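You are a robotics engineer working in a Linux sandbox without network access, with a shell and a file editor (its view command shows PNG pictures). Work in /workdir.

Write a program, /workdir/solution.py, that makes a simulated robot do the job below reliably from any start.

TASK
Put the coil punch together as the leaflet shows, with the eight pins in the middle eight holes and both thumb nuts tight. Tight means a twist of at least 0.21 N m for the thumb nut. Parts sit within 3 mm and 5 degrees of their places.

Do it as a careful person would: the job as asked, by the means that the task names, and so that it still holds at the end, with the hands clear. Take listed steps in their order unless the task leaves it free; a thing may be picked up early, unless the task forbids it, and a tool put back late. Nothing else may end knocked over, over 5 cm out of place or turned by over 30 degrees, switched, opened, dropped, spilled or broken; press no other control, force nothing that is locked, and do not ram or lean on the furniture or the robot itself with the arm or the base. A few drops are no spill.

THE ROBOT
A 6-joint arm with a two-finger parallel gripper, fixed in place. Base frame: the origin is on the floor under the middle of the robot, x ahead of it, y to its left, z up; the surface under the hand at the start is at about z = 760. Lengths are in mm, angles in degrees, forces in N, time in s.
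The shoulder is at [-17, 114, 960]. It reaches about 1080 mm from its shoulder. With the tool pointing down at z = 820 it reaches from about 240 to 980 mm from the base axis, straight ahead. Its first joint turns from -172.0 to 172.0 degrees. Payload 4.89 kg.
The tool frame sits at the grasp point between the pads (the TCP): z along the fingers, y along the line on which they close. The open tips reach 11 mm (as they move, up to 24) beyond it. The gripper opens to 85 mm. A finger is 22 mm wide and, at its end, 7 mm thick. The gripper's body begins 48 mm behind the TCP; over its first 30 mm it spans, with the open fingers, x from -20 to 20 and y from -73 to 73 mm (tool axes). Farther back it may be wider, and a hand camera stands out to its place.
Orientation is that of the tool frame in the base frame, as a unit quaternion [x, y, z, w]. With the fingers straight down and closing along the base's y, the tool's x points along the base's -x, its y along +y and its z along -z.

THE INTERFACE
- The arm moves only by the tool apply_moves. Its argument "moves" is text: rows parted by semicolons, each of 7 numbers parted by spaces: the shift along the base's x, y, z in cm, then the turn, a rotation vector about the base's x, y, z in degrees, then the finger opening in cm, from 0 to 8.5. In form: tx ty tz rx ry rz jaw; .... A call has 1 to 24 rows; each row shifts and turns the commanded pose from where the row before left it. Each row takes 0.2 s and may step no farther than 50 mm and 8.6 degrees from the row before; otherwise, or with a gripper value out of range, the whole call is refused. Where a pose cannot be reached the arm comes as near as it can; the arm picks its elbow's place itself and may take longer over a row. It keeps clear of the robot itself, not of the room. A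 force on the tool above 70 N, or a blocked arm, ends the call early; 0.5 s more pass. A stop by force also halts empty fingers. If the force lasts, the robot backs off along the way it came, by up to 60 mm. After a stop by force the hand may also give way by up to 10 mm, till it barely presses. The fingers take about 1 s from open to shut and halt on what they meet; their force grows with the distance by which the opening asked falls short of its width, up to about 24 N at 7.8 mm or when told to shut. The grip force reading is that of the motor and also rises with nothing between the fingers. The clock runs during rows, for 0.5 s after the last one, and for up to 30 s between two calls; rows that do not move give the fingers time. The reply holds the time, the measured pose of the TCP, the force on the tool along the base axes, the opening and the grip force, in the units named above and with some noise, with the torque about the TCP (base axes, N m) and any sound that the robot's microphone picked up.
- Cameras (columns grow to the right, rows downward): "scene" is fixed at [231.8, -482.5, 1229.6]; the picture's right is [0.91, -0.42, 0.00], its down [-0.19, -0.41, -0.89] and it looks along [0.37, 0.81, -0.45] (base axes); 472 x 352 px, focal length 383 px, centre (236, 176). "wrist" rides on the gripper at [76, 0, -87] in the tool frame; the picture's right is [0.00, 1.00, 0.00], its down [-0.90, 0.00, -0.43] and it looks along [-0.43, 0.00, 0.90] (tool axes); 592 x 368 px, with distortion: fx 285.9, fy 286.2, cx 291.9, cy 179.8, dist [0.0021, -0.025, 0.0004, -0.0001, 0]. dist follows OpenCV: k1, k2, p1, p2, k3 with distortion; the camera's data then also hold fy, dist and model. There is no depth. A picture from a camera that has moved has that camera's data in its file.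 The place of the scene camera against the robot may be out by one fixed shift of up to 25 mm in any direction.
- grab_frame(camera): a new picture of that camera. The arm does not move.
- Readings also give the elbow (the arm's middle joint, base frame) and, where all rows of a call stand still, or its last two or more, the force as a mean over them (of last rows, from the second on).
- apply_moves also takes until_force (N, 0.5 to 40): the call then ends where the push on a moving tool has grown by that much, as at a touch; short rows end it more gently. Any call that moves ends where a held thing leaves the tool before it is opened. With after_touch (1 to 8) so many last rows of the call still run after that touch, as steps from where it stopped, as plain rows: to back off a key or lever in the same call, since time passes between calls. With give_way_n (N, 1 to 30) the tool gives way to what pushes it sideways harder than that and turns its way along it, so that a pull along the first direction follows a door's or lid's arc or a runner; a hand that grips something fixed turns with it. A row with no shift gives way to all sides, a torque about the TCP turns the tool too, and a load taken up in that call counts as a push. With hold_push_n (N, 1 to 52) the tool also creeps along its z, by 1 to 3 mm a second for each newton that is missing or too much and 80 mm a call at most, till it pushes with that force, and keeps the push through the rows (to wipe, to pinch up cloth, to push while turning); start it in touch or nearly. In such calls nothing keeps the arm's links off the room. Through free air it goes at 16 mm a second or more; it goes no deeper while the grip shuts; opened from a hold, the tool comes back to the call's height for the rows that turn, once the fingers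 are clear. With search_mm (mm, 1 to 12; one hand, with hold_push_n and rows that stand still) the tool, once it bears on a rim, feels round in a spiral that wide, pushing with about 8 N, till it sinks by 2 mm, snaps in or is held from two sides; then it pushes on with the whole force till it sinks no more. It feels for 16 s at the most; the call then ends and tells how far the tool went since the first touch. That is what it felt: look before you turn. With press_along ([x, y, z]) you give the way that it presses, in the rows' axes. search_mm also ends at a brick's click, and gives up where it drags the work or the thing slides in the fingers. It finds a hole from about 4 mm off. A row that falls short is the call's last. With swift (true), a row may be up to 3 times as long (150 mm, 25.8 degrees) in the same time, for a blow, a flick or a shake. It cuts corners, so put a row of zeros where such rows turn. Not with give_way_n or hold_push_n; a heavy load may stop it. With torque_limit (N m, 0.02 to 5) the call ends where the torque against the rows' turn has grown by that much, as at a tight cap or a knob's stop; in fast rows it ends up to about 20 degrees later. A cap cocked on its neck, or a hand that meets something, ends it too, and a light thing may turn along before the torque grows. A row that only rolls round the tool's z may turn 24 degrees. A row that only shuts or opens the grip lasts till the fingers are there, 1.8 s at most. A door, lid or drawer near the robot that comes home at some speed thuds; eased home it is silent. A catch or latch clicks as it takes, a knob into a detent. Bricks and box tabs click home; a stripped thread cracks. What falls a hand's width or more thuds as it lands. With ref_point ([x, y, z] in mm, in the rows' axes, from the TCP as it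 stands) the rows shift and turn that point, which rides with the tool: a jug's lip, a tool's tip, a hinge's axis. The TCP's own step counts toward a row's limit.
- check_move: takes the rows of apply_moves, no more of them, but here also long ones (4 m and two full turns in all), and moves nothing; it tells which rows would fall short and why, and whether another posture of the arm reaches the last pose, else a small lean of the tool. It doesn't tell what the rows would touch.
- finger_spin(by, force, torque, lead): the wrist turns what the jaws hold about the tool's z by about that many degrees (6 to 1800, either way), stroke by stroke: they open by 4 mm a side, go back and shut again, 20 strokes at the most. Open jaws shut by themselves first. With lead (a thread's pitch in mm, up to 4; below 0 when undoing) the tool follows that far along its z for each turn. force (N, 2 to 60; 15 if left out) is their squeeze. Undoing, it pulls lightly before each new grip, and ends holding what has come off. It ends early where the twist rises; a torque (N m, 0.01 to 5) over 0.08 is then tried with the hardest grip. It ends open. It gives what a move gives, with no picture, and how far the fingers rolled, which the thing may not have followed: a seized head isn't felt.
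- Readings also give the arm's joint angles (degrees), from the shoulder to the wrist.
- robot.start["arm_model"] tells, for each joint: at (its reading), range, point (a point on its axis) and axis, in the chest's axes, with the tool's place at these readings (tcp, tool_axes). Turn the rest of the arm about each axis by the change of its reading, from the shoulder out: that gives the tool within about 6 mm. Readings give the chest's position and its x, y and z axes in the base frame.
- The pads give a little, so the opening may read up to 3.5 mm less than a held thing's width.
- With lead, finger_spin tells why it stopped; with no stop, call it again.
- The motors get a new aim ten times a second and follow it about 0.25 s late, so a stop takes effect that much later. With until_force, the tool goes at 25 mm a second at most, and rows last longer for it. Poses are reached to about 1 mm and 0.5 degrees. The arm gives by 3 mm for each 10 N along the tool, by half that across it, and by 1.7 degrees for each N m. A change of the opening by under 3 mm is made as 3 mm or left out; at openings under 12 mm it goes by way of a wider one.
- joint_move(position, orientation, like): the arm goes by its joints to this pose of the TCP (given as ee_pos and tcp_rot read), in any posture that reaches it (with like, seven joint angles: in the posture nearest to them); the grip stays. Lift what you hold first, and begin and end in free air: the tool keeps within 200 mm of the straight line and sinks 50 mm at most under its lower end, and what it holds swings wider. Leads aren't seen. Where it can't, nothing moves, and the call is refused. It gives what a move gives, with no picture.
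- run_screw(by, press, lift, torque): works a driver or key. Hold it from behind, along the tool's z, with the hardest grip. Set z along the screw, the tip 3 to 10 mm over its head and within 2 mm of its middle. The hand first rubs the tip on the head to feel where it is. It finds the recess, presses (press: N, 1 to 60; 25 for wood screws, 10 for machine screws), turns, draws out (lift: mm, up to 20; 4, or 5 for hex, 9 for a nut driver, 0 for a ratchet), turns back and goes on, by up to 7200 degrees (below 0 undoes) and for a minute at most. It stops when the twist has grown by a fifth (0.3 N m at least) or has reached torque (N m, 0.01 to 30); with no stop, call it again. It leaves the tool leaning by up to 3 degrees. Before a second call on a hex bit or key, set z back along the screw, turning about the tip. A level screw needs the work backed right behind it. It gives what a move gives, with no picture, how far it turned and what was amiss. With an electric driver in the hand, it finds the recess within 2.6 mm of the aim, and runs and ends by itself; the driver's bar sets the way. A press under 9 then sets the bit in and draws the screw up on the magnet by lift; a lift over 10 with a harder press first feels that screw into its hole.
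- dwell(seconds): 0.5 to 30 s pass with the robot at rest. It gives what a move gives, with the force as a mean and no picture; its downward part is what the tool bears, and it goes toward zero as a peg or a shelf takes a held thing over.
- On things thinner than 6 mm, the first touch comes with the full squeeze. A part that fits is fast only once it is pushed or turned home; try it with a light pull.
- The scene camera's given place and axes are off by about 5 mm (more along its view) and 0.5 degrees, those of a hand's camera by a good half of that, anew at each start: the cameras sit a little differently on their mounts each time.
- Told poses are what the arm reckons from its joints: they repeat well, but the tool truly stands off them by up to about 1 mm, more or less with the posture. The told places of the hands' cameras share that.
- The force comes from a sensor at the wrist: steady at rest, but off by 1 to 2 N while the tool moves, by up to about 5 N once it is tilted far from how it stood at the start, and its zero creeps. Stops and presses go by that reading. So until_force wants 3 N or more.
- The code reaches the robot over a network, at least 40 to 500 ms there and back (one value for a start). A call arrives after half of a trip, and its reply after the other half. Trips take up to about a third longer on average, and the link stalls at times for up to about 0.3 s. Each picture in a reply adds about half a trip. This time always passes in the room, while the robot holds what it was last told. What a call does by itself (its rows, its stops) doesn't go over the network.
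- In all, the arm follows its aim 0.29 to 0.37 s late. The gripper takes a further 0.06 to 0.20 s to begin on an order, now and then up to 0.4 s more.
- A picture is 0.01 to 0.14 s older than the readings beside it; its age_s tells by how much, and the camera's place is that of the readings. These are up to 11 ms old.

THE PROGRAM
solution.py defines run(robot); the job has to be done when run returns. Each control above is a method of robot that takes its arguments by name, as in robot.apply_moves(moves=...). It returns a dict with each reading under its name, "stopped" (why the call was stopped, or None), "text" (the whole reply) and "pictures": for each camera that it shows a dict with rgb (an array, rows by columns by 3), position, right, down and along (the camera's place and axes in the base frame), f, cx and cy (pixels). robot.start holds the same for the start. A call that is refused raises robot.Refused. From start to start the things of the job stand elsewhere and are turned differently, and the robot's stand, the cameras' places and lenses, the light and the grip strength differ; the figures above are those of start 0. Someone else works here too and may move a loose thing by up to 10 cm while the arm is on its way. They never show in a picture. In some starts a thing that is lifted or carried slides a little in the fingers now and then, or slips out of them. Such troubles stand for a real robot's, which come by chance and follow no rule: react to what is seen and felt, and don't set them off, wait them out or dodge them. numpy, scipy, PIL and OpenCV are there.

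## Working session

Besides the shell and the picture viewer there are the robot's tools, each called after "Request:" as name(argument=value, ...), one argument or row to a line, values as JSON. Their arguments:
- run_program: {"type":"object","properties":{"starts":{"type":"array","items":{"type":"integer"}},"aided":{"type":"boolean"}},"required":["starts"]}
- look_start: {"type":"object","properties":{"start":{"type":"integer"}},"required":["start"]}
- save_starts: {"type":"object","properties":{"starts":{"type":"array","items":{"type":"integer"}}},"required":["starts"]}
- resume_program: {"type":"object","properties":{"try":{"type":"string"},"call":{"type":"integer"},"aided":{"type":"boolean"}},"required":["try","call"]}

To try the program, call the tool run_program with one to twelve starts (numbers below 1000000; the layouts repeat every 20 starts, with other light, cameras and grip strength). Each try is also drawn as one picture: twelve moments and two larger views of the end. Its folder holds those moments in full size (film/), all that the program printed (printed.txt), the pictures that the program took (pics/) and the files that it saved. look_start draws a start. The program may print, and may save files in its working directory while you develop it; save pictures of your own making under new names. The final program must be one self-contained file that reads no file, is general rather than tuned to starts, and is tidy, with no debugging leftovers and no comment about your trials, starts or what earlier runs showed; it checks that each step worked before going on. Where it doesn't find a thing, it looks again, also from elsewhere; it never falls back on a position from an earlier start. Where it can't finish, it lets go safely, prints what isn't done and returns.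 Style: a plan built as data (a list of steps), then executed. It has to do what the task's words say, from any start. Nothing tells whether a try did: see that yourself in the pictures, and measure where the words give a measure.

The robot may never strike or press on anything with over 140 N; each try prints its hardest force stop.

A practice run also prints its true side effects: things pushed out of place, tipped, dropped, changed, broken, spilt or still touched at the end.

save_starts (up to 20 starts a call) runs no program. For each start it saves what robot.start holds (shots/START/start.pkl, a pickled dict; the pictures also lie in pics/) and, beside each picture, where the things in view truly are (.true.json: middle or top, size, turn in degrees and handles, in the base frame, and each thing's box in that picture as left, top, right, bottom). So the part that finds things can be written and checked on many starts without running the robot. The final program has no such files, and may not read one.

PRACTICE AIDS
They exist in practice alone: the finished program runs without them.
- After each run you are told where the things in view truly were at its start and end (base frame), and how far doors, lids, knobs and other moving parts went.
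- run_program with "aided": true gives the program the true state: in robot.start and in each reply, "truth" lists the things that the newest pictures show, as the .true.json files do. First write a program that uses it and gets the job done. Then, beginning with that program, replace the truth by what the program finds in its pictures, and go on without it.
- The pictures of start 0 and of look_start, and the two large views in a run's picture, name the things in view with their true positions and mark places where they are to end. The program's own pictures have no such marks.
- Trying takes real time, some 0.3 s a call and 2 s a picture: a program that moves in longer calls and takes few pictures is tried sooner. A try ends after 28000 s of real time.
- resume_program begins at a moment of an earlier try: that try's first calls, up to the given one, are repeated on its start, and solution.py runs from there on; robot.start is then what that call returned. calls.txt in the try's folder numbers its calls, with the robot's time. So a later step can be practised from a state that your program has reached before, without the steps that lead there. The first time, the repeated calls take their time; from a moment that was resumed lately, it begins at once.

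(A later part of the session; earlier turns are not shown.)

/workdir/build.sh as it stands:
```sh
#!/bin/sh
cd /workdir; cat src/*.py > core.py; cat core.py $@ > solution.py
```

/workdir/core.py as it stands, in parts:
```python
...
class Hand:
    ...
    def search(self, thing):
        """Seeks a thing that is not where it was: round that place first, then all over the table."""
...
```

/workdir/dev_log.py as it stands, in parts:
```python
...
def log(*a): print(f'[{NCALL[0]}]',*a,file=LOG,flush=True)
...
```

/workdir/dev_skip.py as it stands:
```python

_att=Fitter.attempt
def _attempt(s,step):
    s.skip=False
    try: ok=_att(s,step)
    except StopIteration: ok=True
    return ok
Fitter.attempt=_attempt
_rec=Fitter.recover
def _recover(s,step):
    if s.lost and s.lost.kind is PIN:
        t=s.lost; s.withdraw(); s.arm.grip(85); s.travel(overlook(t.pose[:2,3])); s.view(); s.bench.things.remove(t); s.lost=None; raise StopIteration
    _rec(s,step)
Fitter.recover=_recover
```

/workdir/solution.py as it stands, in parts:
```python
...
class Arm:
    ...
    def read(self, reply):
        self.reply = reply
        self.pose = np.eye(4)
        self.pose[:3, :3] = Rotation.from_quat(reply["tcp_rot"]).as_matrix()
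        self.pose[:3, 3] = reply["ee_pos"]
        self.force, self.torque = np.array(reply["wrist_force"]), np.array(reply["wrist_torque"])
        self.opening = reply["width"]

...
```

```bash
cd /workdir && ./build.sh dev_log.py dev_skip.py && python -c "import ast;ast.parse(open('solution.py').read())" && echo ok
```

```text
ok
```

Request:
run_program(
  starts=[35,52,51,54],
)

```text
start 35: the program ran to its end; ended at 245 s after 143 calls; force stops 0; side effects: none; picture: runs/033_start35/film.png
truly, at the start (base frame, mm): punch base middle [738.0, 215.0, 823.0], turned -91.0 degrees; chip tray middle [905.0, 34.0, 775.0], turned -177.0 degrees; paper stop middle [612.0, -22.0, 770.0], turned -5.0 degrees; stripper plate middle [663.0, 511.0, 777.0], turned -90.0 degrees; pin carrier middle [728.0, 511.0, 780.0], turned -90.0 degrees; pressure bar middle [510.0, 529.0, 770.0], turned 108.0 degrees; punch pin middle [687.0, 10.0, 790.0], turned -78.0 degrees; punch pin middle [693.0, -19.0, 790.0], turned -78.0 degrees; punch pin middle [699.0, -49.0, 790.0], turned -78.0 degrees; punch pin middle [705.0, -78.0, 790.0], turned -78.0 degrees; punch pin middle [722.0, 17.0, 790.0], turned -78.0 degrees; punch pin middle [728.0, -12.0, 790.0], turned -78.0 degrees; punch pin middle [734.0, -41.0, 790.0], turned -78.0 degrees; punch pin middle [741.0, -71.0, 790.0], turned -78.0 degrees; die spring middle [467.0, -25.0, 772.0], turned -23.0 degrees; die spring middle [613.0, 333.0, 772.0], turned 9.0 degrees
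truly, at the end (base frame, mm): punch base middle [738.0, 215.0, 823.0], turned -91.0 degrees; chip tray middle [712.0, 215.0, 783.0], turned -91.0 degrees; paper stop middle [708.0, 278.0, 810.0], turned 89.0 degrees; stripper plate middle [711.0, 192.0, 814.0], turned -89.0 degrees; pin carrier middle [728.0, 511.0, 780.0], turned -90.0 degrees; pressure bar middle [510.0, 529.0, 770.0], turned 108.0 degrees; punch pin middle [687.0, 10.0, 790.0], turned -78.0 degrees; punch pin middle [693.0, -19.0, 790.0], turned -78.0 degrees; punch pin middle [699.0, -49.0, 790.0], turned -78.0 degrees; punch pin middle [705.0, -78.0, 790.0], turned -78.0 degrees; punch pin middle [722.0, 17.0, 790.0], turned -78.0 degrees; punch pin middle [728.0, -12.0, 790.0], turned -78.0 degrees; punch pin middle [734.0, -41.0, 790.0], turned -78.0 degrees; punch pin middle [741.0, -71.0, 790.0], turned -78.0 degrees; die spring middle [467.0, -25.0, 772.0], turned -23.0 degrees; die spring middle [613.0, 333.0, 772.0], turned 9.0 degrees
paper stop on the dowels: the fingers did not get hold of the paper stop
stripper plate on the posts: the stripper plate has slipped out of the fingers
stripper plate on the posts: there is no grip for the stripper plate
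stripper plate on the posts: there is no grip for the stripper plate
stripper plate on the posts: there is no grip for the stripper plate
stripper plate on the posts: there is no grip for the stripper plate
stripper plate on the posts: there is no grip for the stripper plate
Not done: stripper plate on the posts; spring 1 on its post; spring 2 on its post; pin carrier on the springs; pin 1 in its hole; pin 2 in its hole; pin 3 in its hole; pin 4 in its hole; pin 5 in its hole; pin 6 in its hole; pin 7 in its hole; pin 8 in its hole; pressure bar on the posts; thumb nut 1 tight; thumb nut 2 tight

start 52: the program ran to its end; ended at 1498 s after 727 calls; force stops 0; side effects: none; picture: runs/033_start52/film.png
truly, at the start (base frame, mm): punch base middle [761.0, 114.0, 823.0], turned -95.0 degrees; chip tray middle [860.0, -147.0, 775.0], turned -6.0 degrees; paper stop middle [623.0, 78.0, 770.0], turned 27.0 degrees; stripper plate middle [648.0, 440.0, 777.0], turned -87.0 degrees; pin carrier middle [713.0, 443.0, 780.0], turned -87.0 degrees; pressure bar middle [498.0, 402.0, 770.0], turned 63.0 degrees; punch pin middle [668.0, -58.0, 790.0], turned -91.0 degrees; punch pin middle [667.0, -88.0, 790.0], turned -91.0 degrees; punch pin middle [666.0, -118.0, 790.0], turned -91.0 degrees; punch pin middle [666.0, -148.0, 790.0], turned -91.0 degrees; punch pin middle [704.0, -59.0, 790.0], turned -91.0 degrees; punch pin middle [703.0, -89.0, 790.0], turned -91.0 degrees; punch pin middle [702.0, -119.0, 790.0], turned -91.0 degrees; punch pin middle [702.0, -149.0, 790.0], turned -91.0 degrees; die spring middle [622.0, -216.0, 772.0], turned -14.0 degrees; die spring middle [583.0, 195.0, 772.0], turned 76.0 degrees
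truly, at the end (base frame, mm): punch base middle [740.0, 107.0, 823.0], turned -83.0 degrees; chip tray middle [714.0, 104.0, 783.0], turned -84.0 degrees; paper stop middle [701.0, 166.0, 810.0], turned 97.0 degrees; stripper plate middle [765.0, 110.0, 806.0], turned -83.0 degrees; pin carrier middle [765.0, 110.0, 840.0], turned -83.0 degrees; pressure bar middle [765.0, 111.0, 856.0], turned 97.0 degrees; punch pin middle [703.0, -89.0, 790.0], turned -90.0 degrees; die spring middle [776.0, 13.0, 821.0], turned 63.0 degrees; die spring middle [754.0, 208.0, 821.0], turned 107.0 degrees; thumb nut middle [754.0, 208.0, 874.0], turned -91.0 degrees; thumb nut middle [776.0, 13.0, 874.0], turned -60.0 degrees; pin block middle [685.0, -103.0, 774.0], turned -91.0 degrees; leaflet middle [989.0, 214.0, 893.0], turned -86.0 degrees; purple notebook middle [781.0, -314.0, 771.0], turned -100.0 degrees; purple notebook middle [779.0, -326.0, 778.0], turned 80.0 degrees; purple notebook middle [779.0, -326.0, 764.0], turned 80.0 degrees
chip tray into the slot: the fingers did not get hold of the chip tray
pin 3 in its hole: the punch pin has slipped out of the fingers
pressure bar on the posts: the base is not where it was
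pressure bar on the posts: the pressure bar sticks on its way down
The coil punch is put together.

start 51: the program ran to its end; ended at 622 s after 363 calls; force stops 0; side effects: none; picture: runs/033_start51/film.png
truly, at the start (base frame, mm): punch base middle [652.0, -213.0, 823.0], turned 2.0 degrees; chip tray middle [815.0, -471.0, 775.0], turned 63.0 degrees; paper stop middle [441.0, -584.0, 770.0], turned 149.0 degrees; stripper plate middle [605.0, 71.0, 777.0], turned -88.0 degrees; pin carrier middle [670.0, 73.0, 780.0], turned -88.0 degrees; pressure bar middle [510.0, 11.0, 770.0], turned -106.0 degrees; punch pin middle [642.0, -386.0, 790.0], turned -104.0 degrees; punch pin middle [635.0, -415.0, 790.0], turned -104.0 degrees; punch pin middle [628.0, -444.0, 790.0], turned -104.0 degrees; punch pin middle [621.0, -473.0, 790.0], turned -104.0 degrees; punch pin middle [677.0, -394.0, 790.0], turned -104.0 degrees; punch pin middle [670.0, -424.0, 790.0], turned -104.0 degrees; punch pin middle [663.0, -453.0, 790.0], turned -104.0 degrees; punch pin middle [656.0, -482.0, 790.0], turned -104.0 degrees; die spring middle [502.0, -400.0, 772.0], turned -142.0 degrees; die spring middle [537.0, -538.0, 772.0], turned 13.0 degrees
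truly, at the end (base frame, mm): punch base middle [541.0, -224.0, 823.0], turned -8.0 degrees; chip tray middle [537.0, -250.0, 783.0], turned -8.0 degrees; paper stop middle [474.0, -247.0, 810.0], turned 172.0 degrees; stripper plate middle [520.0, -250.0, 818.0], turned -9.0 degrees; pin carrier middle [670.0, 73.0, 780.0], turned -88.0 degrees; pressure bar middle [510.0, 11.0, 770.0], turned -106.0 degrees; punch pin middle [642.0, -386.0, 790.0], turned -104.0 degrees; punch pin middle [635.0, -415.0, 790.0], turned -104.0 degrees; punch pin middle [628.0, -444.0, 790.0], turned -104.0 degrees; punch pin middle [621.0, -473.0, 790.0], turned -104.0 degrees; punch pin middle [677.0, -394.0, 790.0], turned -104.0 degrees; punch pin middle [670.0, -424.0, 790.0], turned -104.0 degrees; punch pin middle [663.0, -453.0, 790.0], turned -104.0 degrees; punch pin middle [656.0, -482.0, 790.0], turned -104.0 degrees; die spring middle [359.0, -399.0, 772.0], turned -153.0 degrees; die spring middle [537.0, -538.0, 772.0], turned 13.0 degrees
stripper plate on the posts: the stripper plate has slipped out of the fingers
stripper plate on the posts: the stripper plate cannot be taken
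stripper plate on the posts: the stripper plate cannot be taken
stripper plate on the posts: there is no grip for the stripper plate
stripper plate on the posts: there is no grip for the stripper plate
stripper plate on the posts: there is no grip for the stripper plate
Not done: stripper plate on the posts; spring 1 on its post; spring 2 on its post; pin carrier on the springs; pin 1 in its hole; pin 2 in its hole; pin 3 in its hole; pin 4 in its hole; pin 5 in its hole; pin 6 in its hole; pin 7 in its hole; pin 8 in its hole; pressure bar on the posts; thumb nut 1 tight; thumb nut 2 tight

start 54: the program ran to its end; ended at 1564 s after 629 calls; force stops 0; side effects: none; picture: runs/033_start54/film.png
truly, at the start (base frame, mm): punch base middle [833.0, 137.0, 823.0], turned -78.0 degrees; chip tray middle [917.0, -126.0, 775.0], turned -100.0 degrees; paper stop middle [672.0, 57.0, 770.0], turned -113.0 degrees; stripper plate middle [716.0, 445.0, 777.0], turned -92.0 degrees; pin carrier middle [781.0, 443.0, 780.0], turned -92.0 degrees; pressure bar middle [846.0, 440.0, 784.0], turned -92.0 degrees; punch pin middle [757.0, -78.0, 790.0], turned -91.0 degrees; punch pin middle [756.0, -108.0, 790.0], turned -91.0 degrees; punch pin middle [756.0, -138.0, 790.0], turned -91.0 degrees; punch pin middle [755.0, -168.0, 790.0], turned -91.0 degrees; punch pin middle [793.0, -78.0, 790.0], turned -91.0 degrees; punch pin middle [792.0, -108.0, 790.0], turned -91.0 degrees; punch pin middle [792.0, -138.0, 790.0], turned -91.0 degrees; punch pin middle [791.0, -168.0, 790.0], turned -91.0 degrees; die spring middle [669.0, 194.0, 772.0], turned -58.0 degrees; die spring middle [1055.0, -63.0, 772.0], turned 11.0 degrees
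truly, at the end (base frame, mm): punch base middle [833.0, 137.0, 823.0], turned -78.0 degrees; chip tray middle [808.0, 132.0, 783.0], turned -78.0 degrees; paper stop middle [789.0, 192.0, 810.0], turned -78.0 degrees; stripper plate middle [858.0, 142.0, 806.0], turned -78.0 degrees; pin carrier middle [857.0, 142.0, 840.0], turned -78.0 degrees; pressure bar middle [858.0, 142.0, 856.0], turned 102.0 degrees; punch pin middle [851.0, 174.0, 830.0], turned 102.0 degrees; punch pin middle [856.0, 149.0, 830.0], turned 102.0 degrees; punch pin middle [861.0, 124.0, 830.0], turned 102.0 degrees; punch pin middle [866.0, 99.0, 830.0], turned 42.0 degrees; punch pin middle [848.0, 186.0, 830.0], turned 142.0 degrees; punch pin middle [853.0, 161.0, 830.0], turned 142.0 degrees; punch pin middle [858.0, 136.0, 830.0], turned 142.0 degrees; punch pin middle [864.0, 112.0, 830.0], turned 22.0 degrees; die spring middle [837.0, 238.0, 821.0], turned -66.0 degrees; die spring middle [879.0, 47.0, 821.0], turned 68.0 degrees
pin carrier on the springs: the pin carrier sticks on its way down
thumb nut 2 tight: the thumb nut did not run down (the twist at the wrist rose to the torque asked for)
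The coil punch is put together.
```

```bash
cd /workdir && ls runs | tail -5 && ./lg 033_start35 | awk '/== 2/,0' | cut -c1-170 | head -80
```

```text
032_start56
033_start35
033_start51
033_start52
033_start54
[84] == 2 paper stop on the dowels t=153 cpu=32
[88] fit measure paper stop [21] d [0.28 -0.19 -0.41 -0. -0. -0.01] at [611.9 -22. 759.6] 175.1 sup 0.99/82
[90] settle [0.29 -0.15 0.43] [-0.4 0.1 -0.11]
[91] move 12 {6} OK z 29.1 F [0.2 0.1 0.6] M [-0.03 0.04 0.02] w 32.0
[94] TROUBLE the fingers did not get hold of the paper stop
[95] move 10 {30} OK z 173.5 F [0.2 0.7 -0.2] M [-0.09 0.02 -0.01] w 32.0
[95] == 2 paper stop on the dowels t=174 cpu=32
[99] fit measure paper stop [22] d [-0.39 2.5 0.03 -0. -0. 0.19] at [622. -37.7 759.6] -178.6 sup 0.03/74
[106] fit measure paper stop [24] d [0.02 0.11 -0.67 -0. -0. -0.05] at [557.6 -57.5 759.3] 172.86 sup 1.00/82
[107] settle [0.01 0.19 -0.23] [-0.16 0.01 0.08]
[108] move 12 {6} OK z 29.4 F [0. 1.2 0.1] M [-0.16 0.02 0.02] w 32.0
[114] fit weigh_up paper stop [25] d [-0.23 -0.02 -0.18 -0.04 -0.17 0.21] at [714.5 221.8 910.9] -91.47 sup 0.88/57
[114] fit measure punch base [25] d [0.2 0.41 0.22 0. 0. 0.1] at [738.8 214.5 760.1] -90.92 sup 0.97/276
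[118] settle [0.14 0.11 -0.38] [-0.03 -0.15 0.09]
[119] move 9 {5} OK z 78.2 F [-0.2 0.1 -0.1] M [-0.02 -0.01 0.01] w 19.8
[120] move 2 {5} OK z 72.6 F [0.1 0.5 0.] M [-0.08 0.03 0.01] w 19.8
[121] move 5 {3} STOP row 5: F z 69.7 F [0.1 0.6 0.9] M [-0.06 -0.04 0.] w 19.8
[124] fit leave paper stop [26] d [0. 0.28 -0.23 -0.08 0.01 -0.12] at [708.1 277.5 799.9] -91.04 sup 1.00/76
[124] == 3 stripper plate on the posts t=215 cpu=33
[128] fit measure stripper plate [27] d [-0.08 0.03 -0.02 -0. -0. 0.08] at [663.7 511.6 774.] -90.32 sup 0.88/233
[132] settle [0.13 -0.05 0.25] [0.32 0.16 0.09]
[133] move 12 {6} OK z 36.4 F [0.4 0.4 0.8] M [-0.07 0.06 0.02] w 46.1
[138] move 12 {} STOP row 13: the held thing left the tool z 173.6 F [0.3 0.3 0.4] M [-0.07 0.06 0.] w 0.0
[138] TROUBLE the stripper plate has slipped out of the fingers
[139] move 1 {30} OK z 173.6 F [0.2 0.3 0.6] M [-0.04 0.04 0.] w 0.0
[143] == 3 stripper plate on the posts t=245 cpu=35
[143] TROUBLE there is no grip for the stripper plate
[143] == 3 stripper plate on the posts t=245 cpu=43
[143] TROUBLE there is no grip for the stripper plate
[143] == 3 stripper plate on the posts t=245 cpu=50
[143] TROUBLE there is no grip for the stripper plate
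[143] == 3 stripper plate on the posts t=245 cpu=58
[143] TROUBLE there is no grip for the stripper plate
[143] == 3 stripper plate on the posts t=245 cpu=65
[143] TROUBLE there is no grip for the stripper plate
[143] END
```

```bash
cd /workdir && ./lg 033_start51 | awk '/== 3/,0' | cut -c1-170 | head -70
```

```text
[221] == 3 stripper plate on the posts t=390 cpu=50
[225] fit measure stripper plate [38] d [-0.31 0.44 -0.33 0. 0. 0.01] at [604.9 71.2 773.7] -88.42 sup 0.84/233
[227] settle [0.01 0.03 -0.15] [-0.24 0.08 -0.2]
[228] move 12 {6} OK z 36.1 F [-0.1 -0.4 0.6] M [0.05 -0.02 0.02] w 45.9
[233] move 13 {} STOP row 14: the held thing left the tool z 173.8 F [0.5 0.2 0.5] M [-0.04 0.05 0.01] w 0.0
[233] TROUBLE the stripper plate has slipped out of the fingers
[234] move 1 {30} OK z 173.5 F [0. -0.3 0.6] M [0.05 -0.01 0.01] w 0.0
[264] == 3 stripper plate on the posts t=450 cpu=60
[269] fit measure stripper plate [52] d [0. 0. 0. 0. 0. 0.] at [670.8 73.2 774.] -88.54 sup 0.00/0
[276] fit measure stripper plate [54] d [0. 0. 0. 0. 0. 0.] at [670.2 73.4 774.] -88.46 sup 0.00/0
[283] fit measure stripper plate [56] d [0. 0. 0. 0. 0. 0.] at [669.7 73.7 774.] -88.39 sup 0.00/0
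[290] fit measure stripper plate [58] d [0. 0. 0. 0. 0. 0.] at [669.6 73.6 774.] -88.37 sup 0.00/0
[297] fit measure stripper plate [60] d [0. 0. 0. 0. 0. 0.] at [669.5 73.8 774.] -88.45 sup 0.00/0
[300] TROUBLE the stripper plate cannot be taken
[300] == 3 stripper plate on the posts t=515 cpu=67
[304] fit measure stripper plate [62] d [0. 0. 0. 0. 0. 0.] at [670.2 73.1 774.] -88.45 sup 0.00/0
[311] fit measure stripper plate [64] d [0. 0. 0. 0. 0. 0.] at [670. 73.4 774.] -88.37 sup 0.00/0
[318] fit measure stripper plate [66] d [0. 0. 0. 0. 0. 0.] at [670.1 73.9 774.] -88.46 sup 0.00/0
[325] fit measure stripper plate [68] d [0. 0. 0. 0. 0. 0.] at [670.1 74. 774.] -88.33 sup 0.00/0
[332] fit measure stripper plate [70] d [0. 0. 0. 0. 0. 0.] at [670. 73.8 774.] -88.46 sup 0.00/0
[335] TROUBLE the stripper plate cannot be taken
[335] == 3 stripper plate on the posts t=574 cpu=75
[339] fit measure stripper plate [72] d [0. 0. 0. 0. 0. 0.] at [670. 73.1 774.] -88.37 sup 0.00/0
[346] fit measure stripper plate [74] d [0. 0. 0. 0. 0. 0.] at [669.8 73.7 774.] -88.41 sup 0.00/0
[353] fit measure stripper plate [76] d [0. 0. 0. 0. 0. 0.] at [669.9 74. 774.] -88.45 sup 0.00/0
[360] fit measure stripper plate [78] d [0. 0. 0. 0. 0. 0.] at [670.4 73.3 774.] -88.43 sup 0.00/0
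[363] TROUBLE there is no grip for the stripper plate
[363] == 3 stripper plate on the posts t=622 cpu=89
[363] TROUBLE there is no grip for the stripper plate
[363] == 3 stripper plate on the posts t=622 cpu=95
[363] TROUBLE there is no grip for the stripper plate
[363] END
```

View /workdir/runs/033_start51/film.png

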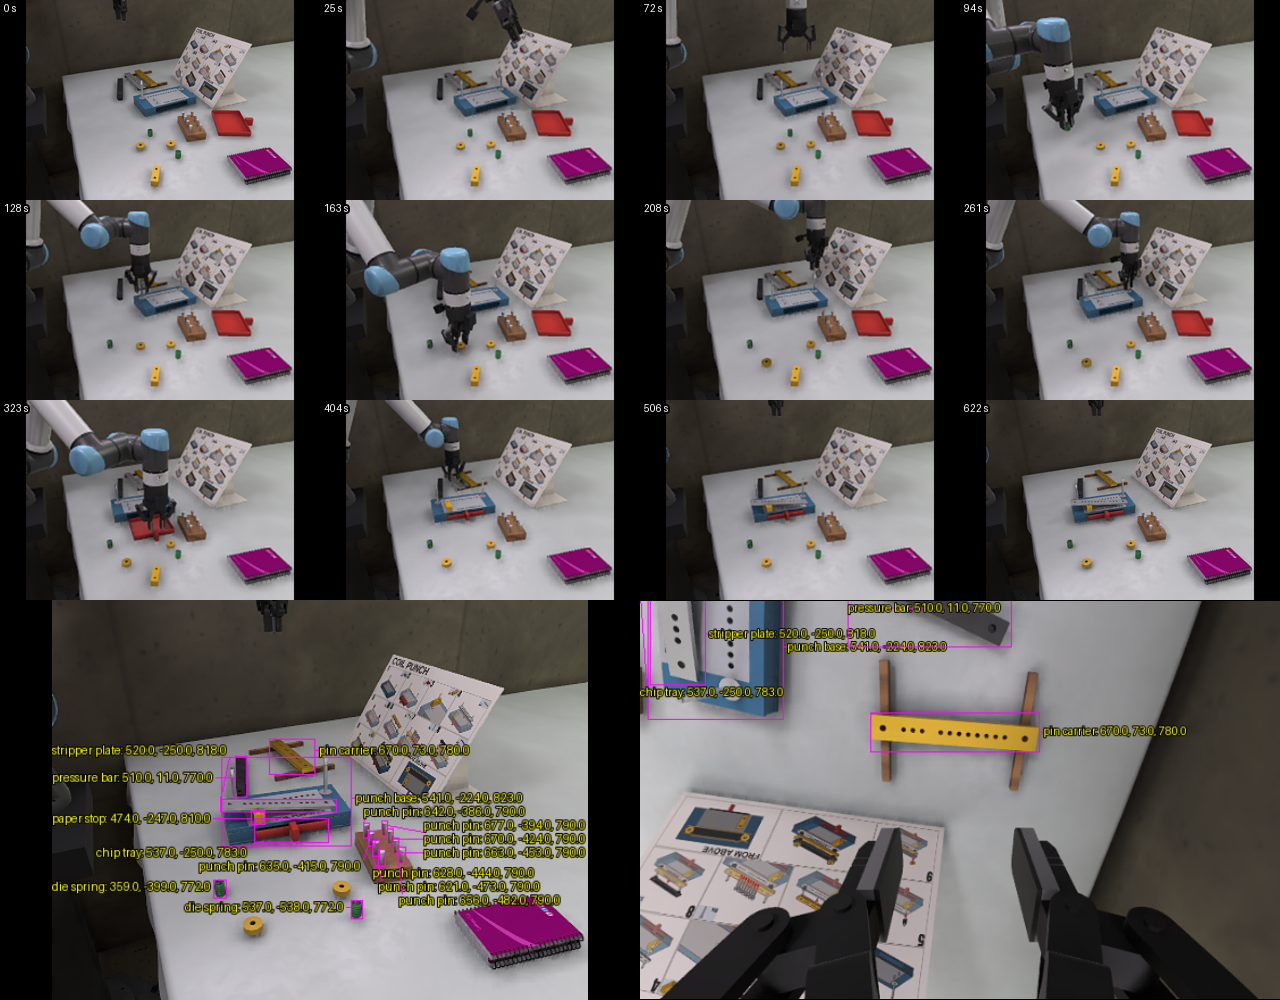

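```bash
cd /workdir && ls runs/033_start35 | head -50; tail -12 runs/033_start35/calls.txt | cut -c1-260; ./lg 033_start35 | awk '/== 1/,/== 2/' | cut -c1-170 | head -60
```

```text
calls.txt
film
film.png
log.txt
pics
printed.txt
s0000.pkl
s0035.pkl
s0084.pkl
s0095.pkl
s0124.pkl
s0143.pkl
solution.py
v000.pkl
v001.pkl
v002.pkl
v003.pkl
v004.pkl
v005.pkl
v006.pkl
v007.pkl
v008.pkl
v009.pkl
v010.pkl
v011.pkl
v012.pkl
v013.pkl
v014.pkl
v015.pkl
v016.pkl
v017.pkl
v018.pkl
v019.pkl
v020.pkl
v021.pkl
v022.pkl
v023.pkl
v024.pkl
v025.pkl
v026.pkl
v027.pkl
v028.pkl
132 226.9 s apply_moves
133 230.1 s apply_moves
134 231.9 s apply_moves
135 233.5 s apply_moves
136 234.5 s apply_moves
137 234.7 s check_move
138 237.7 s apply_moves
139 238.7 s apply_moves
140 241.2 s apply_moves
141 241.4 s check_move
142 244.8 s apply_moves
143 244.9 s grab_frame
[35] == 1 chip tray into the slot t=48 cpu=27
[39] fit measure chip tray [15] d [-0.11 0.67 -0.08 0. 0. -0.14] at [905.8 19. 759.9] -177.16 sup 0.91/171
[41] settle [0.3 -0.14 0.27] [0.11 0.23 -0.25]
[42] move 12 {6} OK z 31.5 F [-0.1 0.3 0.7] M [-0.04 -0.02 0.01] w 21.1
[48] fit weigh_up chip tray [16] d [0.17 0.18 -0.12 0.14 -0.22 0.06] at [606.4 215.5 831.] -91.03 sup 0.90/71
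[50] move 13 {6} OK z 36.1 F [0.1 0.1 -0.1] M [-0.02 0.04 0.01] w 2.9
[51] move 8 {3} STOP row 8: F z 30.7 F [-0.1 -0.2 0.5] M [-0.01 -0.01 0.02] w 2.9
[54] fit measure chip tray [17] d [0.35 -0.26 0.44 0. -0. -0.05] at [606.3 215.2 760.4] -90.98 sup 0.74/168
[57] fit measure punch base [18] d [-0.27 -0.23 -0.08 -0. 0. -0.09] at [738.4 214.7 759.9] -91.02 sup 0.97/339
[61] fit measure chip tray [19] d [-0.4 0.33 -0.31 0. -0. -0.31] at [606.7 215.6 760.1] -91.29 sup 0.82/133
[64] settle [-0.3 -0.11 0.53] [-0.23 -0.11 -0.03]
[65] move 12 {6} OK z 33.5 F [0.6 0.3 0.4] M [-0.04 0.11 0.01] w 28.8
[77] settle [0.16 -0.22 0.52] [0.23 0.12 0.02]
[78] move 14 {5} OK z 42.9 F [0. 0. -0.2] M [0. 0.04 0.01] w 14.1
[79] move 23 {10} OK z 43.2 F [-0.4 -0.2 -0.1] M [0.02 -0.03 0.01] w 14.1
[80] move 9 {4} STOP row 9: F z 42.1 F [-0.8 0.8 -0.1] M [-0.07 0.07 0.1] w 14.1
[81] move 4 {3} STOP row 4: F z 41.6 F [0.1 0.1 0.5] M [0.04 0.09 0.04] w 14.1
[84] fit leave chip tray [20] d [-0.17 0.64 0.4 -0.47 0.1 -0.19] at [727. 215.1 768.3] -91.2 sup 0.71/80
[84] == 2 paper stop on the dowels t=153 cpu=32
```

```bash
cd /workdir && ./lg 033_start54 | awk '/== 6/,/== 7/' | cut -c1-170 | head -50; echo; ./lg 033_start54 | awk '/== 16/,0' | cut -c1-330 | head -70
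```

```text
[247] == 6 pin carrier on the springs t=476 cpu=47
[251] fit measure pin carrier [45] d [-0.66 -0.48 -0.4 0. -0. -0.05] at [780.5 442.4 773.6] -92.51 sup 1.00/207
[255] settle [-0.34 -0.09 0.37] [0.32 -0.01 -0.08]
[256] move 12 {6} OK z 37.8 F [-0.3 -0.4 0.5] M [0.05 -0.03 0.03] w 45.9
[262] fit weigh_up pin carrier [46] d [-0.02 0.13 0.04 0.01 0.01 0.29] at [809.2 106.4 910.1] -78.52 sup 0.84/156
[262] fit measure punch base [46] d [-0.39 -0.26 0.11 0. -0. -0.06] at [833.6 136.4 760.1] -78.28 sup 0.86/71
[276] settle [-0.02 -0.15 -0.45] [0.09 0.07 -0.02]
[277] move 9 {5} OK z 143.2 F [-0.5 0.4 -2.2] M [-0.04 -0.06 0.] w 34.1
[278] move 5 {5} STOP row 7: F z 131.2 F [0. 0.1 -1.9] M [-0.01 -0.01 0.02] w 34.1
[279] move 0 {'hold_push_n': 8, 'search_mm': 2} STOP row 3: it sank and bears again, or is held from two sides z 124.1 F [-0.6 0.2 1.] M [-0.04 -0.03 -0.01] w 34.1
[280] move 8 {5} STOP row 3: F z 124.1 F [0. 0.2 -1.4] M [-0.03 -0.06 0.01] w 34.1
[281] move 0 {'hold_push_n': 8, 'search_mm': 2} STOP row 3: it sank and bears again, or is held from two sides z 123.8 F [1.6 0.6 -2.] M [-0.06 -0.01 0.02] w 34.1
[282] move 8 {5} STOP row 3: F z 123.8 F [0. 0. -1.5] M [0.02 -0.04 0.04] w 34.1
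[283] move 0 {'hold_push_n': 8, 'search_mm': 2} OK z 121.8 F [16.5 4.1 2.] M [-0.01 -0.25 -0.05] w 34.1
[284] move 7 {5} STOP row 3: F z 121.8 F [0.3 0.8 -1.7] M [-0.03 -0.05 0.02] w 34.1
[285] move 0 {'hold_push_n': 8, 'search_mm': 2} STOP row 3: it sank and bears again, or is held from two sides z 95.4 F [-0.4 0.1 0.7] M [-0.06 0.03 0.01] w 34.1
[285] TROUBLE the pin carrier sticks on its way down
[286] move 10 {30} OK z 174.3 F [0. 0.3 -2.5] M [-0.02 0.01 0.] w 34.1
[286] == 6 pin carrier on the springs t=580 cpu=48
[289] fit weigh_up pin carrier [47] d [-0.56 0.03 -1.94 -0.16 -0.23 0.16] at [809.7 107.8 912.1] -78.52 sup 0.82/156
[289] fit measure punch base [47] d [-0. -0.03 0.11 0. -0. -0.04] at [833.6 136.4 760.2] -78.32 sup 0.80/71
[297] settle [-0.04 0.19 0.02] [-0.02 -0.2 0.04]
[298] move 9 {5} OK z 141.9 F [-0.3 0.4 -2.2] M [-0.05 -0.05 0.04] w 34.1
[299] move 6 {5} STOP row 8: F z 128.7 F [0.1 0.2 -1.8] M [0.06 0.02 0.03] w 34.1
[300] move 0 {'hold_push_n': 8, 'search_mm': 2} STOP row 3: it sank and bears again, or is held from two sides z 95.3 F [0.1 0.6 1.5] M [-0.07 0.01 0.03] w 34.1
[301] move 5 {3} STOP row 4: F z 95.3 F [0.1 0.2 -1.2] M [-0.06 -0.04 0.05] w 34.1
[304] fit leave pin carrier [48] d [-0.19 -0.65 -0.36 0.04 -0.09 -0.07] at [857.4 141.5 833.9] -78.39 sup 0.96/187
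[304] == 7 pin 1 in its hole t=613 cpu=49

[552] == 16 thumb nut 1 tight t=1099 cpu=61
[556] fit measure thumb nut [76] d [-0.42 0.14 0.08 0. -0. -0.] at [599.5 -84.9 760.1] -100.0 sup 0.95/63
[558] settle [0.28 -0.06 -0.18] [0.06 0.34 0.28]
[559] move 12 {6} OK z 27.5 F [0.3 -0.1 1.] M [0.02 0.06 0.01] w 40.3
[565] fit weigh_up thumb nut [77] d [0.06 0.17 -0.1 0.01 -0.57 0.] at [805.5 181.3 910.8] -78.51 sup 0.89/54
[565] fit measure punch base [77] d [0.6 0.11 -0.34 -0. 0. -0.14] at [832.9 136.7 759.9] -78.45 sup 0.79/113
[568] fit weigh_up thumb nut [78] d [-0.09 -0.04 0.02 -0.04 -0.5 0.] at [863.7 238.1 894.4] -78.51 sup 0.91/53
[568] fit measure threaded end of the post [78] d [0.11 -0.24 0.16 -0. -0. -0.] at [837.5 238.2 867.1] -78.45 sup 0.92/38
[573] settle [-0.1 -0.03 0.2] [-0.04 0.38 0.18]
[574] move 9 {4} OK z 146.4 F [0.2 -0.2 0.4] M [0.05 0.07 0.02] w 29.4
[575] move 1 {5} OK z 145.3 F [0.3 -0.4 0.5] M [0.07 0.07 -0.01] w 29.4
[576] move 5 {3} STOP row 5: F z 141.9 F [0.2 -0.9 0.8] M [0.09 0.11 -0.01] w 29.4
[577] spin {'by': 900, 'force': 15, 'torque': 0.32, 'lead': 1.25} {'stopped': None, 'ee_pos': [837.4, 238.0, 899.6], 'wrist_force': [0.6, -0.9, 0.6], 'mean force': [0.48, -0.78, 0.5], 'wrist_torque': 
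[578] spin {'by': 900, 'force': 15, 'torque': 0.32, 'lead': 1.25} {'stopped': None, 'ee_pos': [837.7, 238.1, 896.7], 'wrist_force': [0.1, -0.7, 0.6], 'mean force': [0.45, -1.02, 0.5], 'wrist_torque': 
[579] spin {'by': 900, 'force': 15, 'torque': 0.32, 'lead': 1.25} {'stopped': 'the twist at the wrist rose to the torque asked for', 'ee_pos': [837.4, 238.0, 895.7], 'wrist_force': [0.5, -0.9, 0.2], '
[582] fit leave thumb nut [79] d [-0.42 -1.07 0.5 0.14 -0.09 -0.] at [836.7 237.9 867.4] -78.45 sup 0.84/51
[582] == 17 thumb nut 2 tight t=1312 cpu=63
[586] fit measure thumb nut [80] d [-0.03 -0.06 0.19 0. 0. -0.] at [683.7 -180. 760.2] -100.0 sup 0.94/63
[589] settle [-0.33 0.17 -0.08] [0.09 -0.13 -0.19]
[590] move 12 {6} OK z 26.8 F [0.3 -0.9 1.7] M [0.14 0.08 0.] w 42.5
[596] fit weigh_up thumb nut [81] d [0.4 0.09 -0.11 0.07 -0.4 0.] at [815.7 99.2 910.9] -78.05 sup 0.86/51
[596] fit measure punch base [81] d [-0.1 0.54 0.02 0. 0. 0.26] at [833.4 136.9 759.9] -78.19 sup 0.96/94
[599] fit weigh_up thumb nut [82] d [-0.18 0.03 0.15 -0.01 -0.2 -0.] at [905. 46.8 894.5] -78.05 sup 0.94/50
[599] fit measure threaded end of the post [82] d [0.3 -0.27 0.11 -0. -0. -0.] at [879.1 46.7 867.] -78.19 sup 0.89/38
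[602] settle [-0.09 0.19 -0.02] [-0.19 0.01 -0.03]
[603] move 9 {4} OK z 145.3 F [0.4 -0.5 0.4] M [0.05 0.08 0.01] w 27.9
[604] move 1 {5} OK z 144.2 F [0.5 -0.1 0.7] M [0.01 0.13 0.01] w 27.9
[605] move 5 {3} STOP row 5: F z 140.7 F [0.7 -0.4 1.4] M [0.07 0.15 -0.01] w 27.9
[606] spin {'by': 900, 'force': 15, 'torque': 0.32, 'lead': 1.25} {'stopped': None, 'ee_pos': [879.8, 46.4, 899.1], 'wrist_force': [0.3, -0.3, 1.0], 'mean force': [0.41, -0.31, 1.2], 'wrist_torque': [
[607] spin {'by': 900, 'force': 15, 'torque': 0.32, 'lead': 1.25} {'stopped': None, 'ee_pos': [879.1, 46.4, 896.9], 'wrist_force': [0.3, -0.7, 0.9], 'mean force': [0.0, -0.98, 0.75], 'wrist_torque': [
[608] spin {'by': 900, 'force': 15, 'torque': 0.32, 'lead': 1.25} {'stopped': 'the twist at the wrist rose to the torque asked for', 'ee_pos': [879.7, 46.2, 896.0], 'wrist_force': [0.7, -0.8, 0.7], 'm
[610] TROUBLE the thumb nut did not run down (the twist at the wrist rose to the torque asked for)
[617] fit measure punch base [83, 84] d [-0.28 0.34 -0.07 0. 0. -0.06] at [833.7 137.2 759.8] -78.25 sup 0.95/65
[617] fit seek_on_guide thumb nut [83, 84] d [-0.24 0.29 -0.74 0.07 -0.07 -0.] at [878.4 46.7 866.1] -78.25 sup 0.67/84
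[617] fit seek_on_guide thumb nut [83, 84] d [-0.28 0.17 -2.78 0.08 -0.08 -0.] at [878.3 46.7 866.4] -78.25 sup 0.63/84
[617] == 17 thumb nut 2 tight t=1532 cpu=65
[621] fit measure thumb nut [85] d [0.29 0.08 0.54 0. -0. -0.] at [878.5 46.4 866.7] -78.25 sup 0.86/43
[623] settle [-0.31 0.12 0.49] [0.18 -0.3 -0.2]
[624] move 12 {6} OK z 132.6 F [0.4 -0.5 1.5] M [0.07 0.1 0.01] w 41.5
[626] spin {'by': 900, 'force': 15, 'torque': 0.32, 'lead': 1.25} {'stopped': 'the twist at the wrist rose to the torque asked for', 'ee_pos': [878.6, 46.2, 891.7], 'wrist_force': [0.4, -0.6, 0.9], 'm
[629] fit leave thumb nut [86] d [-0.27 0.11 0.39 0.06 -0.06 -0.] at [878.2 46.7 867.2] -78.25 sup 0.95/42
[629] END
```

```bash
cd /workdir && ./lg 033_start52 | awk '/== 15/,/== 16/' | cut -c1-170 | head -70; grep -h spin runs/033_start52/log.txt | sed 's/  */ /g' | cut -c1-600
```

```text
[551] == 15 pressure bar on the posts t=870 cpu=52
[555] fit measure pressure bar [69] d [-0.26 -0.09 0.05 0. -0. -0.06] at [498.2 401.6 760.] -117.79 sup 0.93/174
[556] settle [0.05 -0.13 0.14] [0.04 0.16 -0.06]
[557] move 12 {6} OK z 31.8 F [0. 0.5 0.5] M [-0.08 0.04 0.] w 40.3
[563] fit weigh_up pressure bar [70] d [-0.42 0.11 -0.18 0.02 0.24 0.22] at [731.5 116.3 909.9] -95.81 sup 0.80/81
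[563] fit measure punch base [70] d [-0.15 0.37 0.06 0. 0. 0.08] at [761.7 113.2 760.] -95.48 sup 0.96/72
[592] settle [-0.11 -0.52 -0.01] [-0.61 -0.05 -0.07]
[593] move 9 {5} STOP row 9: F z 152.7 F [-0.1 2.4 -1.9] M [-0.2 0.01 0.01] w 27.9
[597] fit weigh_up pressure bar [71] d [-0.07 0.56 -0.01 -0.01 -0.33 0.06] at [735.4 113.5 911.3] -97.25 sup 0.47/88
[597] fit weigh_up pressure bar [71] d [0.26 0.21 -2.41 0.02 0.22 0.18] at [736.8 120.8 909.2] -97.37 sup 0.51/95
[597] fit measure punch base [71] d [0.83 0.14 0.06 0. -0. -0.9] at [773.3 113.4 760.] -100.84 sup 0.53/77
[600] TROUBLE the base is not where it was
[600] == 15 pressure bar on the posts t=934 cpu=57
[603] fit weigh_up pressure bar [73] d [0.26 0.14 -0.42 0.04 0.95 -1.02] at [710.9 102.3 908.8] -82.93 sup 0.55/89
[603] fit weigh_up pressure bar [73] d [1.48 0.03 -0.47 -0.03 1.38 0.28] at [711.3 104.3 905.] -84.23 sup 0.74/103
[603] fit measure punch base [73] d [0.08 0.41 -0.12 -0. -0. -0.04] at [739.9 106.7 759.9] -83.8 sup 1.00/71
[617] settle [-0.01 -0.25 0.03] [0.62 0.26 -0.22]
[618] move 9 {5} OK z 150.5 F [-0.4 0.5 -0.7] M [-0.13 0.01 -0.01] w 27.9
[619] move 5 {5} STOP row 6: F z 141.1 F [0. 0. -1.3] M [-0.09 0.02 -0.02] w 27.9
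[620] move 0 {'hold_push_n': 8, 'search_mm': 2} STOP row 3: it sank and bears again, or is held from two sides z 120.2 F [-0.2 1. 1.5] M [-0.16 -0.02 0.01] w 27.9
[621] move 5 {3} STOP row 4: F z 120.3 F [-0.4 0.5 -1.] M [-0.1 -0.03 0.] w 27.9
[622] move 0 {'hold_push_n': 8, 'search_mm': 2} STOP row 3: it sank and bears again, or is held from two sides z 120.5 F [0.4 0.3 -1.3] M [-0.07 0.04 0.] w 27.9
[623] move 5 {3} STOP row 3: F z 120.5 F [0.2 0.2 -1.8] M [-0.08 0.01 0.] w 27.9
[624] move 0 {'hold_push_n': 8, 'search_mm': 2} OK z 119.9 F [3.6 -9.5 5.5] M [0.09 0.06 0.73] w 27.9
[625] move 5 {3} STOP row 3: F z 119.9 F [0.7 -0.2 0.7] M [-0.01 0.03 0.] w 27.9
[626] move 0 {'hold_push_n': 8, 'search_mm': 2} OK z 119.8 F [-3. -7.6 6.7] M [-0.11 0.06 -0.24] w 27.9
[626] TROUBLE the pressure bar sticks on its way down
[627] move 8 {30} OK z 178.7 F [-0.1 0.3 -1.7] M [-0.1 0.01 -0.02] w 27.9
[627] == 15 pressure bar on the posts t=1015 cpu=57
[630] fit weigh_up pressure bar [74] d [1.12 -0.33 0.48 -0.04 -0.63 -0.22] at [712.4 86.4 903.5] -81.66 sup 0.77/96
[630] fit measure punch base [74] d [0.03 0.13 0.02 -0. -0. 0.09] at [740. 106.7 759.9] -83.71 sup 0.96/73
[638] settle [-0.04 0.2 0.61] [0.5 0.03 -0.12]
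[639] move 9 {5} OK z 150.4 F [0.1 0.5 -1.3] M [-0.14 0.04 -0.01] w 27.9
[640] move 5 {5} STOP row 6: F z 141.4 F [-0.1 -0.2 -1.6] M [-0.05 0.01 -0.02] w 27.9
[641] move 0 {'hold_push_n': 8, 'search_mm': 2} STOP row 3: it sank and bears again, or is held from two sides z 136.8 F [-0.8 1.3 0.7] M [-0.13 0.04 -0.04] w 28.5
[642] move 6 {5} STOP row 3: F z 136.8 F [0.2 0.7 0.3] M [-0.08 0.03 -0.02] w 27.9
[643] move 0 {'hold_push_n': 8, 'search_mm': 2} STOP row 3: it sank and bears again, or is held from two sides z 136.8 F [1.7 -0.1 -2.3] M [0.02 -0.03 0.01] w 27.9
[644] move 5 {5} STOP row 3: F z 136.8 F [-0.1 0.2 0.] M [-0.02 -0.02 -0.04] w 27.9
[645] move 0 {'hold_push_n': 8, 'search_mm': 2} STOP row 3: it sank and bears again, or is held from two sides z 119.6 F [-0.1 -1.8 1.6] M [-0.04 0.04 -0.01] w 27.9
[646] move 5 {3} STOP row 4: F z 119.7 F [0.2 0.2 -1.6] M [-0.11 -0.03 -0.05] w 27.9
[649] fit leave pressure bar [75] d [0.03 -0.03 0.56 0.01 -0.2 0.18] at [764.8 109.4 846.5] -83.53 sup 0.95/132
[649] == 16 thumb nut 1 tight t=1065 cpu=58
[674] spin {'by': 900, 'force': 15, 'torque': 0.32, 'lead': 1.25} {'stopped': None, 'ee_pos': [754.0, 207.1, 899.2], 'wrist_force': [-0.2, 1.0, -0.1], 'mean force': [-0.19, 0.78, -0.06], 'wrist_torque': [-0.14, -0.04, -0.02], 'width': 41.9, 'fingers rolled': 900.0, 'strokes': 7}
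[675] spin {'by': 900, 'force': 15, 'torque': 0.32, 'lead': 1.25} {'stopped': None, 'ee_pos': [753.6, 207.2, 896.3], 'wrist_force': [0.2, 0.8, -0.2], 'mean force': [0.15, 0.59, -0.22], 'wrist_torque': [-0.11, 0.05, -0.02], 'width': 41.9, 'fingers rolled': 900.0, 'strokes': 7}
[676] spin {'by': 900, 'force': 15, 'torque': 0.32, 'lead': 1.25} {'stopped': 'the twist at the wrist rose to the torque asked for', 'ee_pos': [754.6, 207.6, 894.7], 'wrist_force': [0.0, 1.1, -0.1], 'mean force': [0.08, 0.93, 0.06], 'wrist_torque': [-0.14, 0.02, -0.02], 'width': 41.9, 'fingers rolled': 381.0, 'strokes': 5}
[722] spin {'by': 900, 'force': 15, 'torque': 0.32, 'lead': 1.25} {'stopped': None, 'ee_pos': [776.2, 12.4, 898.9], 'wrist_force': [0.2, 0.1, -0.6], 'mean force': [0.11, 0.13, -0.44], 'wrist_torque': [0.0, 0.05, -0.03], 'width': 44.0, 'fingers rolled': 900.0, 'strokes': 7}
[723] spin {'by': 900, 'force': 15, 'torque': 0.32, 'lead': 1.25} {'stopped': None, 'ee_pos': [776.2, 12.8, 897.0], 'wrist_force': [0.7, 0.1, -0.5], 'mean force': [0.35, 0.32, -0.37], 'wrist_torque': [-0.01, 0.13, -0.05], 'width': 41.9, 'fingers rolled': 900.0, 'strokes': 7}
[724] spin {'by': 900, 'force': 15, 'torque': 0.32, 'lead': 1.25} {'stopped': 'the twist at the wrist rose to the torque asked for', 'ee_pos': [776.2, 12.8, 896.0], 'wrist_force': [0.2, 0.7, -1.0], 'mean force': [0.22, 0.64, -0.83], 'wrist_torque': [-0.09, 0.08, -0.01], 'width': 41.9, 'fingers rolled': 393.0, 'strokes': 5}
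```

```bash
cd /workdir && for d in runs/02[5-9]* runs/03*; do [ -f $d/log.txt ] || continue; python - $d <<'PY'
import sys,re
d=sys.argv[1]; L=open(d+'/log.txt').read().splitlines(); out=[]; nw=0
for i,l in enumerate(L):
    l=re.sub(r'\s+',' ',l).replace('[ ','[').replace(' ]',']')
    if 'fit weigh_up' in l:
        nw+=1
        v=[float(x) for x in re.search(r' d \[([^\]]*)\]',l).group(1).split()]
        s=float(re.search(r'sup ([\d.]+)',l).group(1))
        if max(map(abs,v))>1.5 or s<0.6: out.append(l[:130])
    if 'left the tool' in l or 'slipped' in l: out.append(l[:130])
print('##',d,nw,L[-1][:12]); print('\n'.join(out[:9]))
PY
done 2>&1 | grep -v '^$' | cut -c1-140 | tail -90
```

```text
## runs/025_start15 0 [479] END
## runs/026_start5 0 [95] END
[44] move 5 {'until_force': 35} STOP row 5: the held thing left the tool z 84.2 F [-0.1 0.2 0.4] M [-0.03 0.01 0.01] w 0.0
[74] move 5 {'until_force': 35} STOP row 5: the held thing left the tool z 84.9 F [0. -0.5 -0.3] M [0.02 0.04 -0.01] w 0.0
[90] move 5 {'until_force': 35} STOP row 3: the held thing left the tool z 84.8 F [0. -0.2 0.4] M [0.03 0. 0.] w 0.0
## runs/027_start5 0 [462] END
[462] TROUBLE the thumb nut has slipped out of the fingers
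 raise Trouble(f"the {thing.kind.name} has slipped out of the fingers")
<run_path>.Trouble: the thumb nut has slipped out of the fingers
## runs/028_start5 0 [110] END
## runs/029_start35 18 [254] END
[146] move 1 {} STOP row 1: the held thing left the tool z 103.6 F [0.3 0.4 0.] M [-0.08 0.05 0.01] w 0.0
[146] TROUBLE the chip tray has slipped out of the fingers
[185] fit weigh_up chip tray [37] d [-0.95 -0.35 -0.02 -0.27 1.36 -0.28] at [605.2 218.7 768.4] -91.11 sup 0.59/34
[254] move 10 {} STOP row 7: the held thing left the tool z 183.8 F [-0.1 0.6 0.3] M [-0.09 0.02 -0.01] w 0.0
[254] TROUBLE the chip tray has slipped out of the fingers
## runs/029_start41 51 [469] END
[50] fit weigh_up die spring [16] d [-0.05 0.46 0.22 -0.05 -0.48 -0.] at [541.2 321.5 829.6] 10.67 sup 0.48/46
[69] fit weigh_up die spring [19] d [0.16 0.16 0.39 0.2 0.02 0.] at [440.9 280.8 829.9] 15.86 sup 0.57/47
[88] fit weigh_up chip tray [22] d [-2.42 0.06 1.2 -0.05 5.88 0.18] at [570.1 162.4 826.] -91.18 sup 0.80/81
[139] fit weigh_up chip tray [30] d [0.75 0.02 -0.01 0.07 -1.85 -0.13] at [565.8 162.5 769.4] -90.86 sup 0.69/36
[325] fit weigh_up chip tray [56] d [1.79 0.04 -1.86 -0.08 0.32 0.33] at [565.1 163.1 768.6] -91.34 sup 0.65/34
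## runs/029_start43 10 [286] END
## runs/030_start43 0 [0] 15 free 
## runs/031_start35 2 [56] END
[49] fit weigh_up chip tray [16] d [0.31 0.54 -0.4 0.51 1.56 0.11] at [607. 217.3 829.9] -90.92 sup 0.55/71
## runs/031_start46 30 [722] END
[181] fit weigh_up die spring [31] d [1.48 -0.2 -2. 0.34 -0.1 -0.] at [700.3 233.4 909.2] -85.84 sup 0.68/34
[308] fit weigh_up punch pin [43] d [1.38 -0.03 -1.68 0.51 -0.59 -0.] at [776.5 288.5 867.6] -85.21 sup 0.72/54
[585] fit weigh_up thumb nut [94] d [-1.4 -0.17 -0.23 -0.03 -0. 0.] at [720.9 292.4 912.1] -85.09 sup 0.06/49
## runs/031_start51 8 [321] END
## runs/031_start52 4 [259] END
[70] move 3 {} STOP row 4: the held thing left the tool z 101.0 F [-0.7 -0.2 0.5] M [0.06 -0.05 -0.03] w 0.0
[70] TROUBLE the die spring has slipped out of the fingers
[87] fit weigh_up chip tray [21] d [1. -0.59 0.38 0.39 1.69 0.34] at [626.8 123.5 826.5] -95.96 sup 0.80/35
[233] move 0 {} STOP row 3: the held thing left the tool z 41.1 F [-0.1 0.4 1.5] M [0. -0.01 -0.02] w 0.0
## runs/031_start54 31 [692] END
[219] fit weigh_up die spring [39] d [-0.89 -0.37 -0.05 -0.14 -0.47 -0.] at [898.3 -59.2 828.9] -160.61 sup 0.58/62
## runs/031_start57 28 [559] END
[49] fit weigh_up chip tray [16] d [0.3 -0.02 -0.15 -0.54 0.93 0.6] at [737.1 368.7 828.7] 123.38 sup 0.59/37
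[526] fit weigh_up thumb nut [76] d [1.68 0.02 1.12 0.09 1.13 -0.] at [606.1 253.3 909.3] 123.91 sup 0.88/49
## runs/031_start58 28 [556] END
## runs/031_start59 29 [627] END
[88] fit weigh_up chip tray [21] d [-0.45 -0.06 0.61 -0.09 -0.69 -0.17] at [434.6 394.4 826.6] -155.08 sup 0.58/36
## runs/032_start42 0 [239] END
## runs/032_start48 0 [234] END
## runs/032_start56 0 [228] END
[205] move 4 {} STOP row 4: the held thing left the tool z 65.7 F [-0.4 0.1 0.] M [-0.01 -0.04 -0.03] w 0.0
[206] TROUBLE the stripper plate has slipped out of the fingers
## runs/033_start35 2 [143] END
[138] move 12 {} STOP row 13: the held thing left the tool z 173.6 F [0.3 0.3 0.4] M [-0.07 0.06 0.] w 0.0
[138] TROUBLE the stripper plate has slipped out of the fingers
## runs/033_start51 5 [363] END
[166] fit weigh_up chip tray [30] d [-0.69 -0.07 0.05 -0.63 -0.25 -0.47] at [521.7 -354.6 829.] -8.08 sup 0.24/128
[166] fit weigh_up chip tray [30] d [-0.07 -0.7 2.25 0.5 2.25 0.99] at [523. -354.7 811.4] -9.78 sup 0.62/125
[233] move 13 {} STOP row 14: the held thing left the tool z 173.8 F [0.5 0.2 0.5] M [-0.04 0.05 0.01] w 0.0
[233] TROUBLE the stripper plate has slipped out of the fingers
## runs/033_start52 26 [727] END
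[388] move 4 {} STOP row 4: the held thing left the tool z 100.3 F [-0.1 0.6 0.1] M [-0.08 -0.03 -0.01] w 0.0
[389] TROUBLE the punch pin has slipped out of the fingers
[597] fit weigh_up pressure bar [71] d [-0.07 0.56 -0.01 -0.01 -0.33 0.06] at [735.4 113.5 911.3] -97.25 sup 0.47/88
[597] fit weigh_up pressure bar [71] d [0.26 0.21 -2.41 0.02 0.22 0.18] at [736.8 120.8 909.2] -97.37 sup 0.51/95
[603] fit weigh_up pressure bar [73] d [0.26 0.14 -0.42 0.04 0.95 -1.02] at [710.9 102.3 908.8] -82.93 sup 0.55/89
## runs/033_start54 30 [629] END
[94] fit weigh_up chip tray [24] d [1.12 -0.74 -1.47 -0.69 1.88 0.02] at [704.6 109.4 829.2] -78.19 sup 0.80/35
[213] fit weigh_up die spring [39] d [0.13 -0.86 0.02 -0.3 -0.47 -0.] at [898.9 -58.3 830.] -125.68 sup 0.55/47
[213] fit weigh_up die spring [39] d [-1.84 0.09 1.27 0. -0.18 -0.] at [897.4 -61.8 820.6] -125.46 sup 0.88/59
[289] fit weigh_up pin carrier [47] d [-0.56 0.03 -1.94 -0.16 -0.23 0.16] at [809.7 107.8 912.1] -78.52 sup 0.82/156
```

```bash
cd /workdir && for s in 42 48 56; do grep -A12 DROP runs/032_start$s/log.txt | grep 'DROP\|view' | sed 's/  */ /g' | awk '/DROP/{printf "%s %s %s | ", $3,$4,""; getline; print $0}' | tr '\n' ';'; echo; ls runs/032_start$s/v*.pkl | tail -1; done; grep -A25 'slipped' runs/033_start52/log.txt | grep view | head -2;  grep -A5 'slipped' runs/033_start51/log.txt | grep view | head; grep -A5 'slipped' runs/033_start35/log.txt | grep view | head
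```

```text
punch pin  | [50] view 16;die spring  | [66] view 18;punch pin  | [81] view 20;paper stop  | [97] view 22;thumb nut  | [114] view 24;punch pin  | [129] view 26;die spring  | [143] view 28;thumb nut  | [163] view 30;punch pin  | [182] view 32;chip tray  | [200] view 34;stripper plate  | [217] view 36;
runs/032_start42/v046.pkl
punch pin  | [51] view 16;die spring  | [65] view 18;punch pin  | [81] view 20;paper stop  | [98] view 22;thumb nut  | [114] view 24;punch pin  | [130] view 26;die spring  | [145] view 28;thumb nut  | [163] view 30;punch pin  | [179] view 32;chip tray  | [195] view 34;stripper plate  | [212] view 36;
runs/032_start48/v046.pkl
punch pin  | [51] view 16;die spring  | [65] view 18;punch pin  | [81] view 20;paper stop  | [96] view 22;thumb nut  | [114] view 24;punch pin  | [131] view 26;die spring  | [147] view 28;thumb nut  | [162] view 30;punch pin  | [176] view 32;chip tray  | [196] view 34;
runs/032_start56/v045.pkl
[394] view 53
[398] view 54
[238] view 39
[241] view 40
[244] view 41
[143] view 28
```

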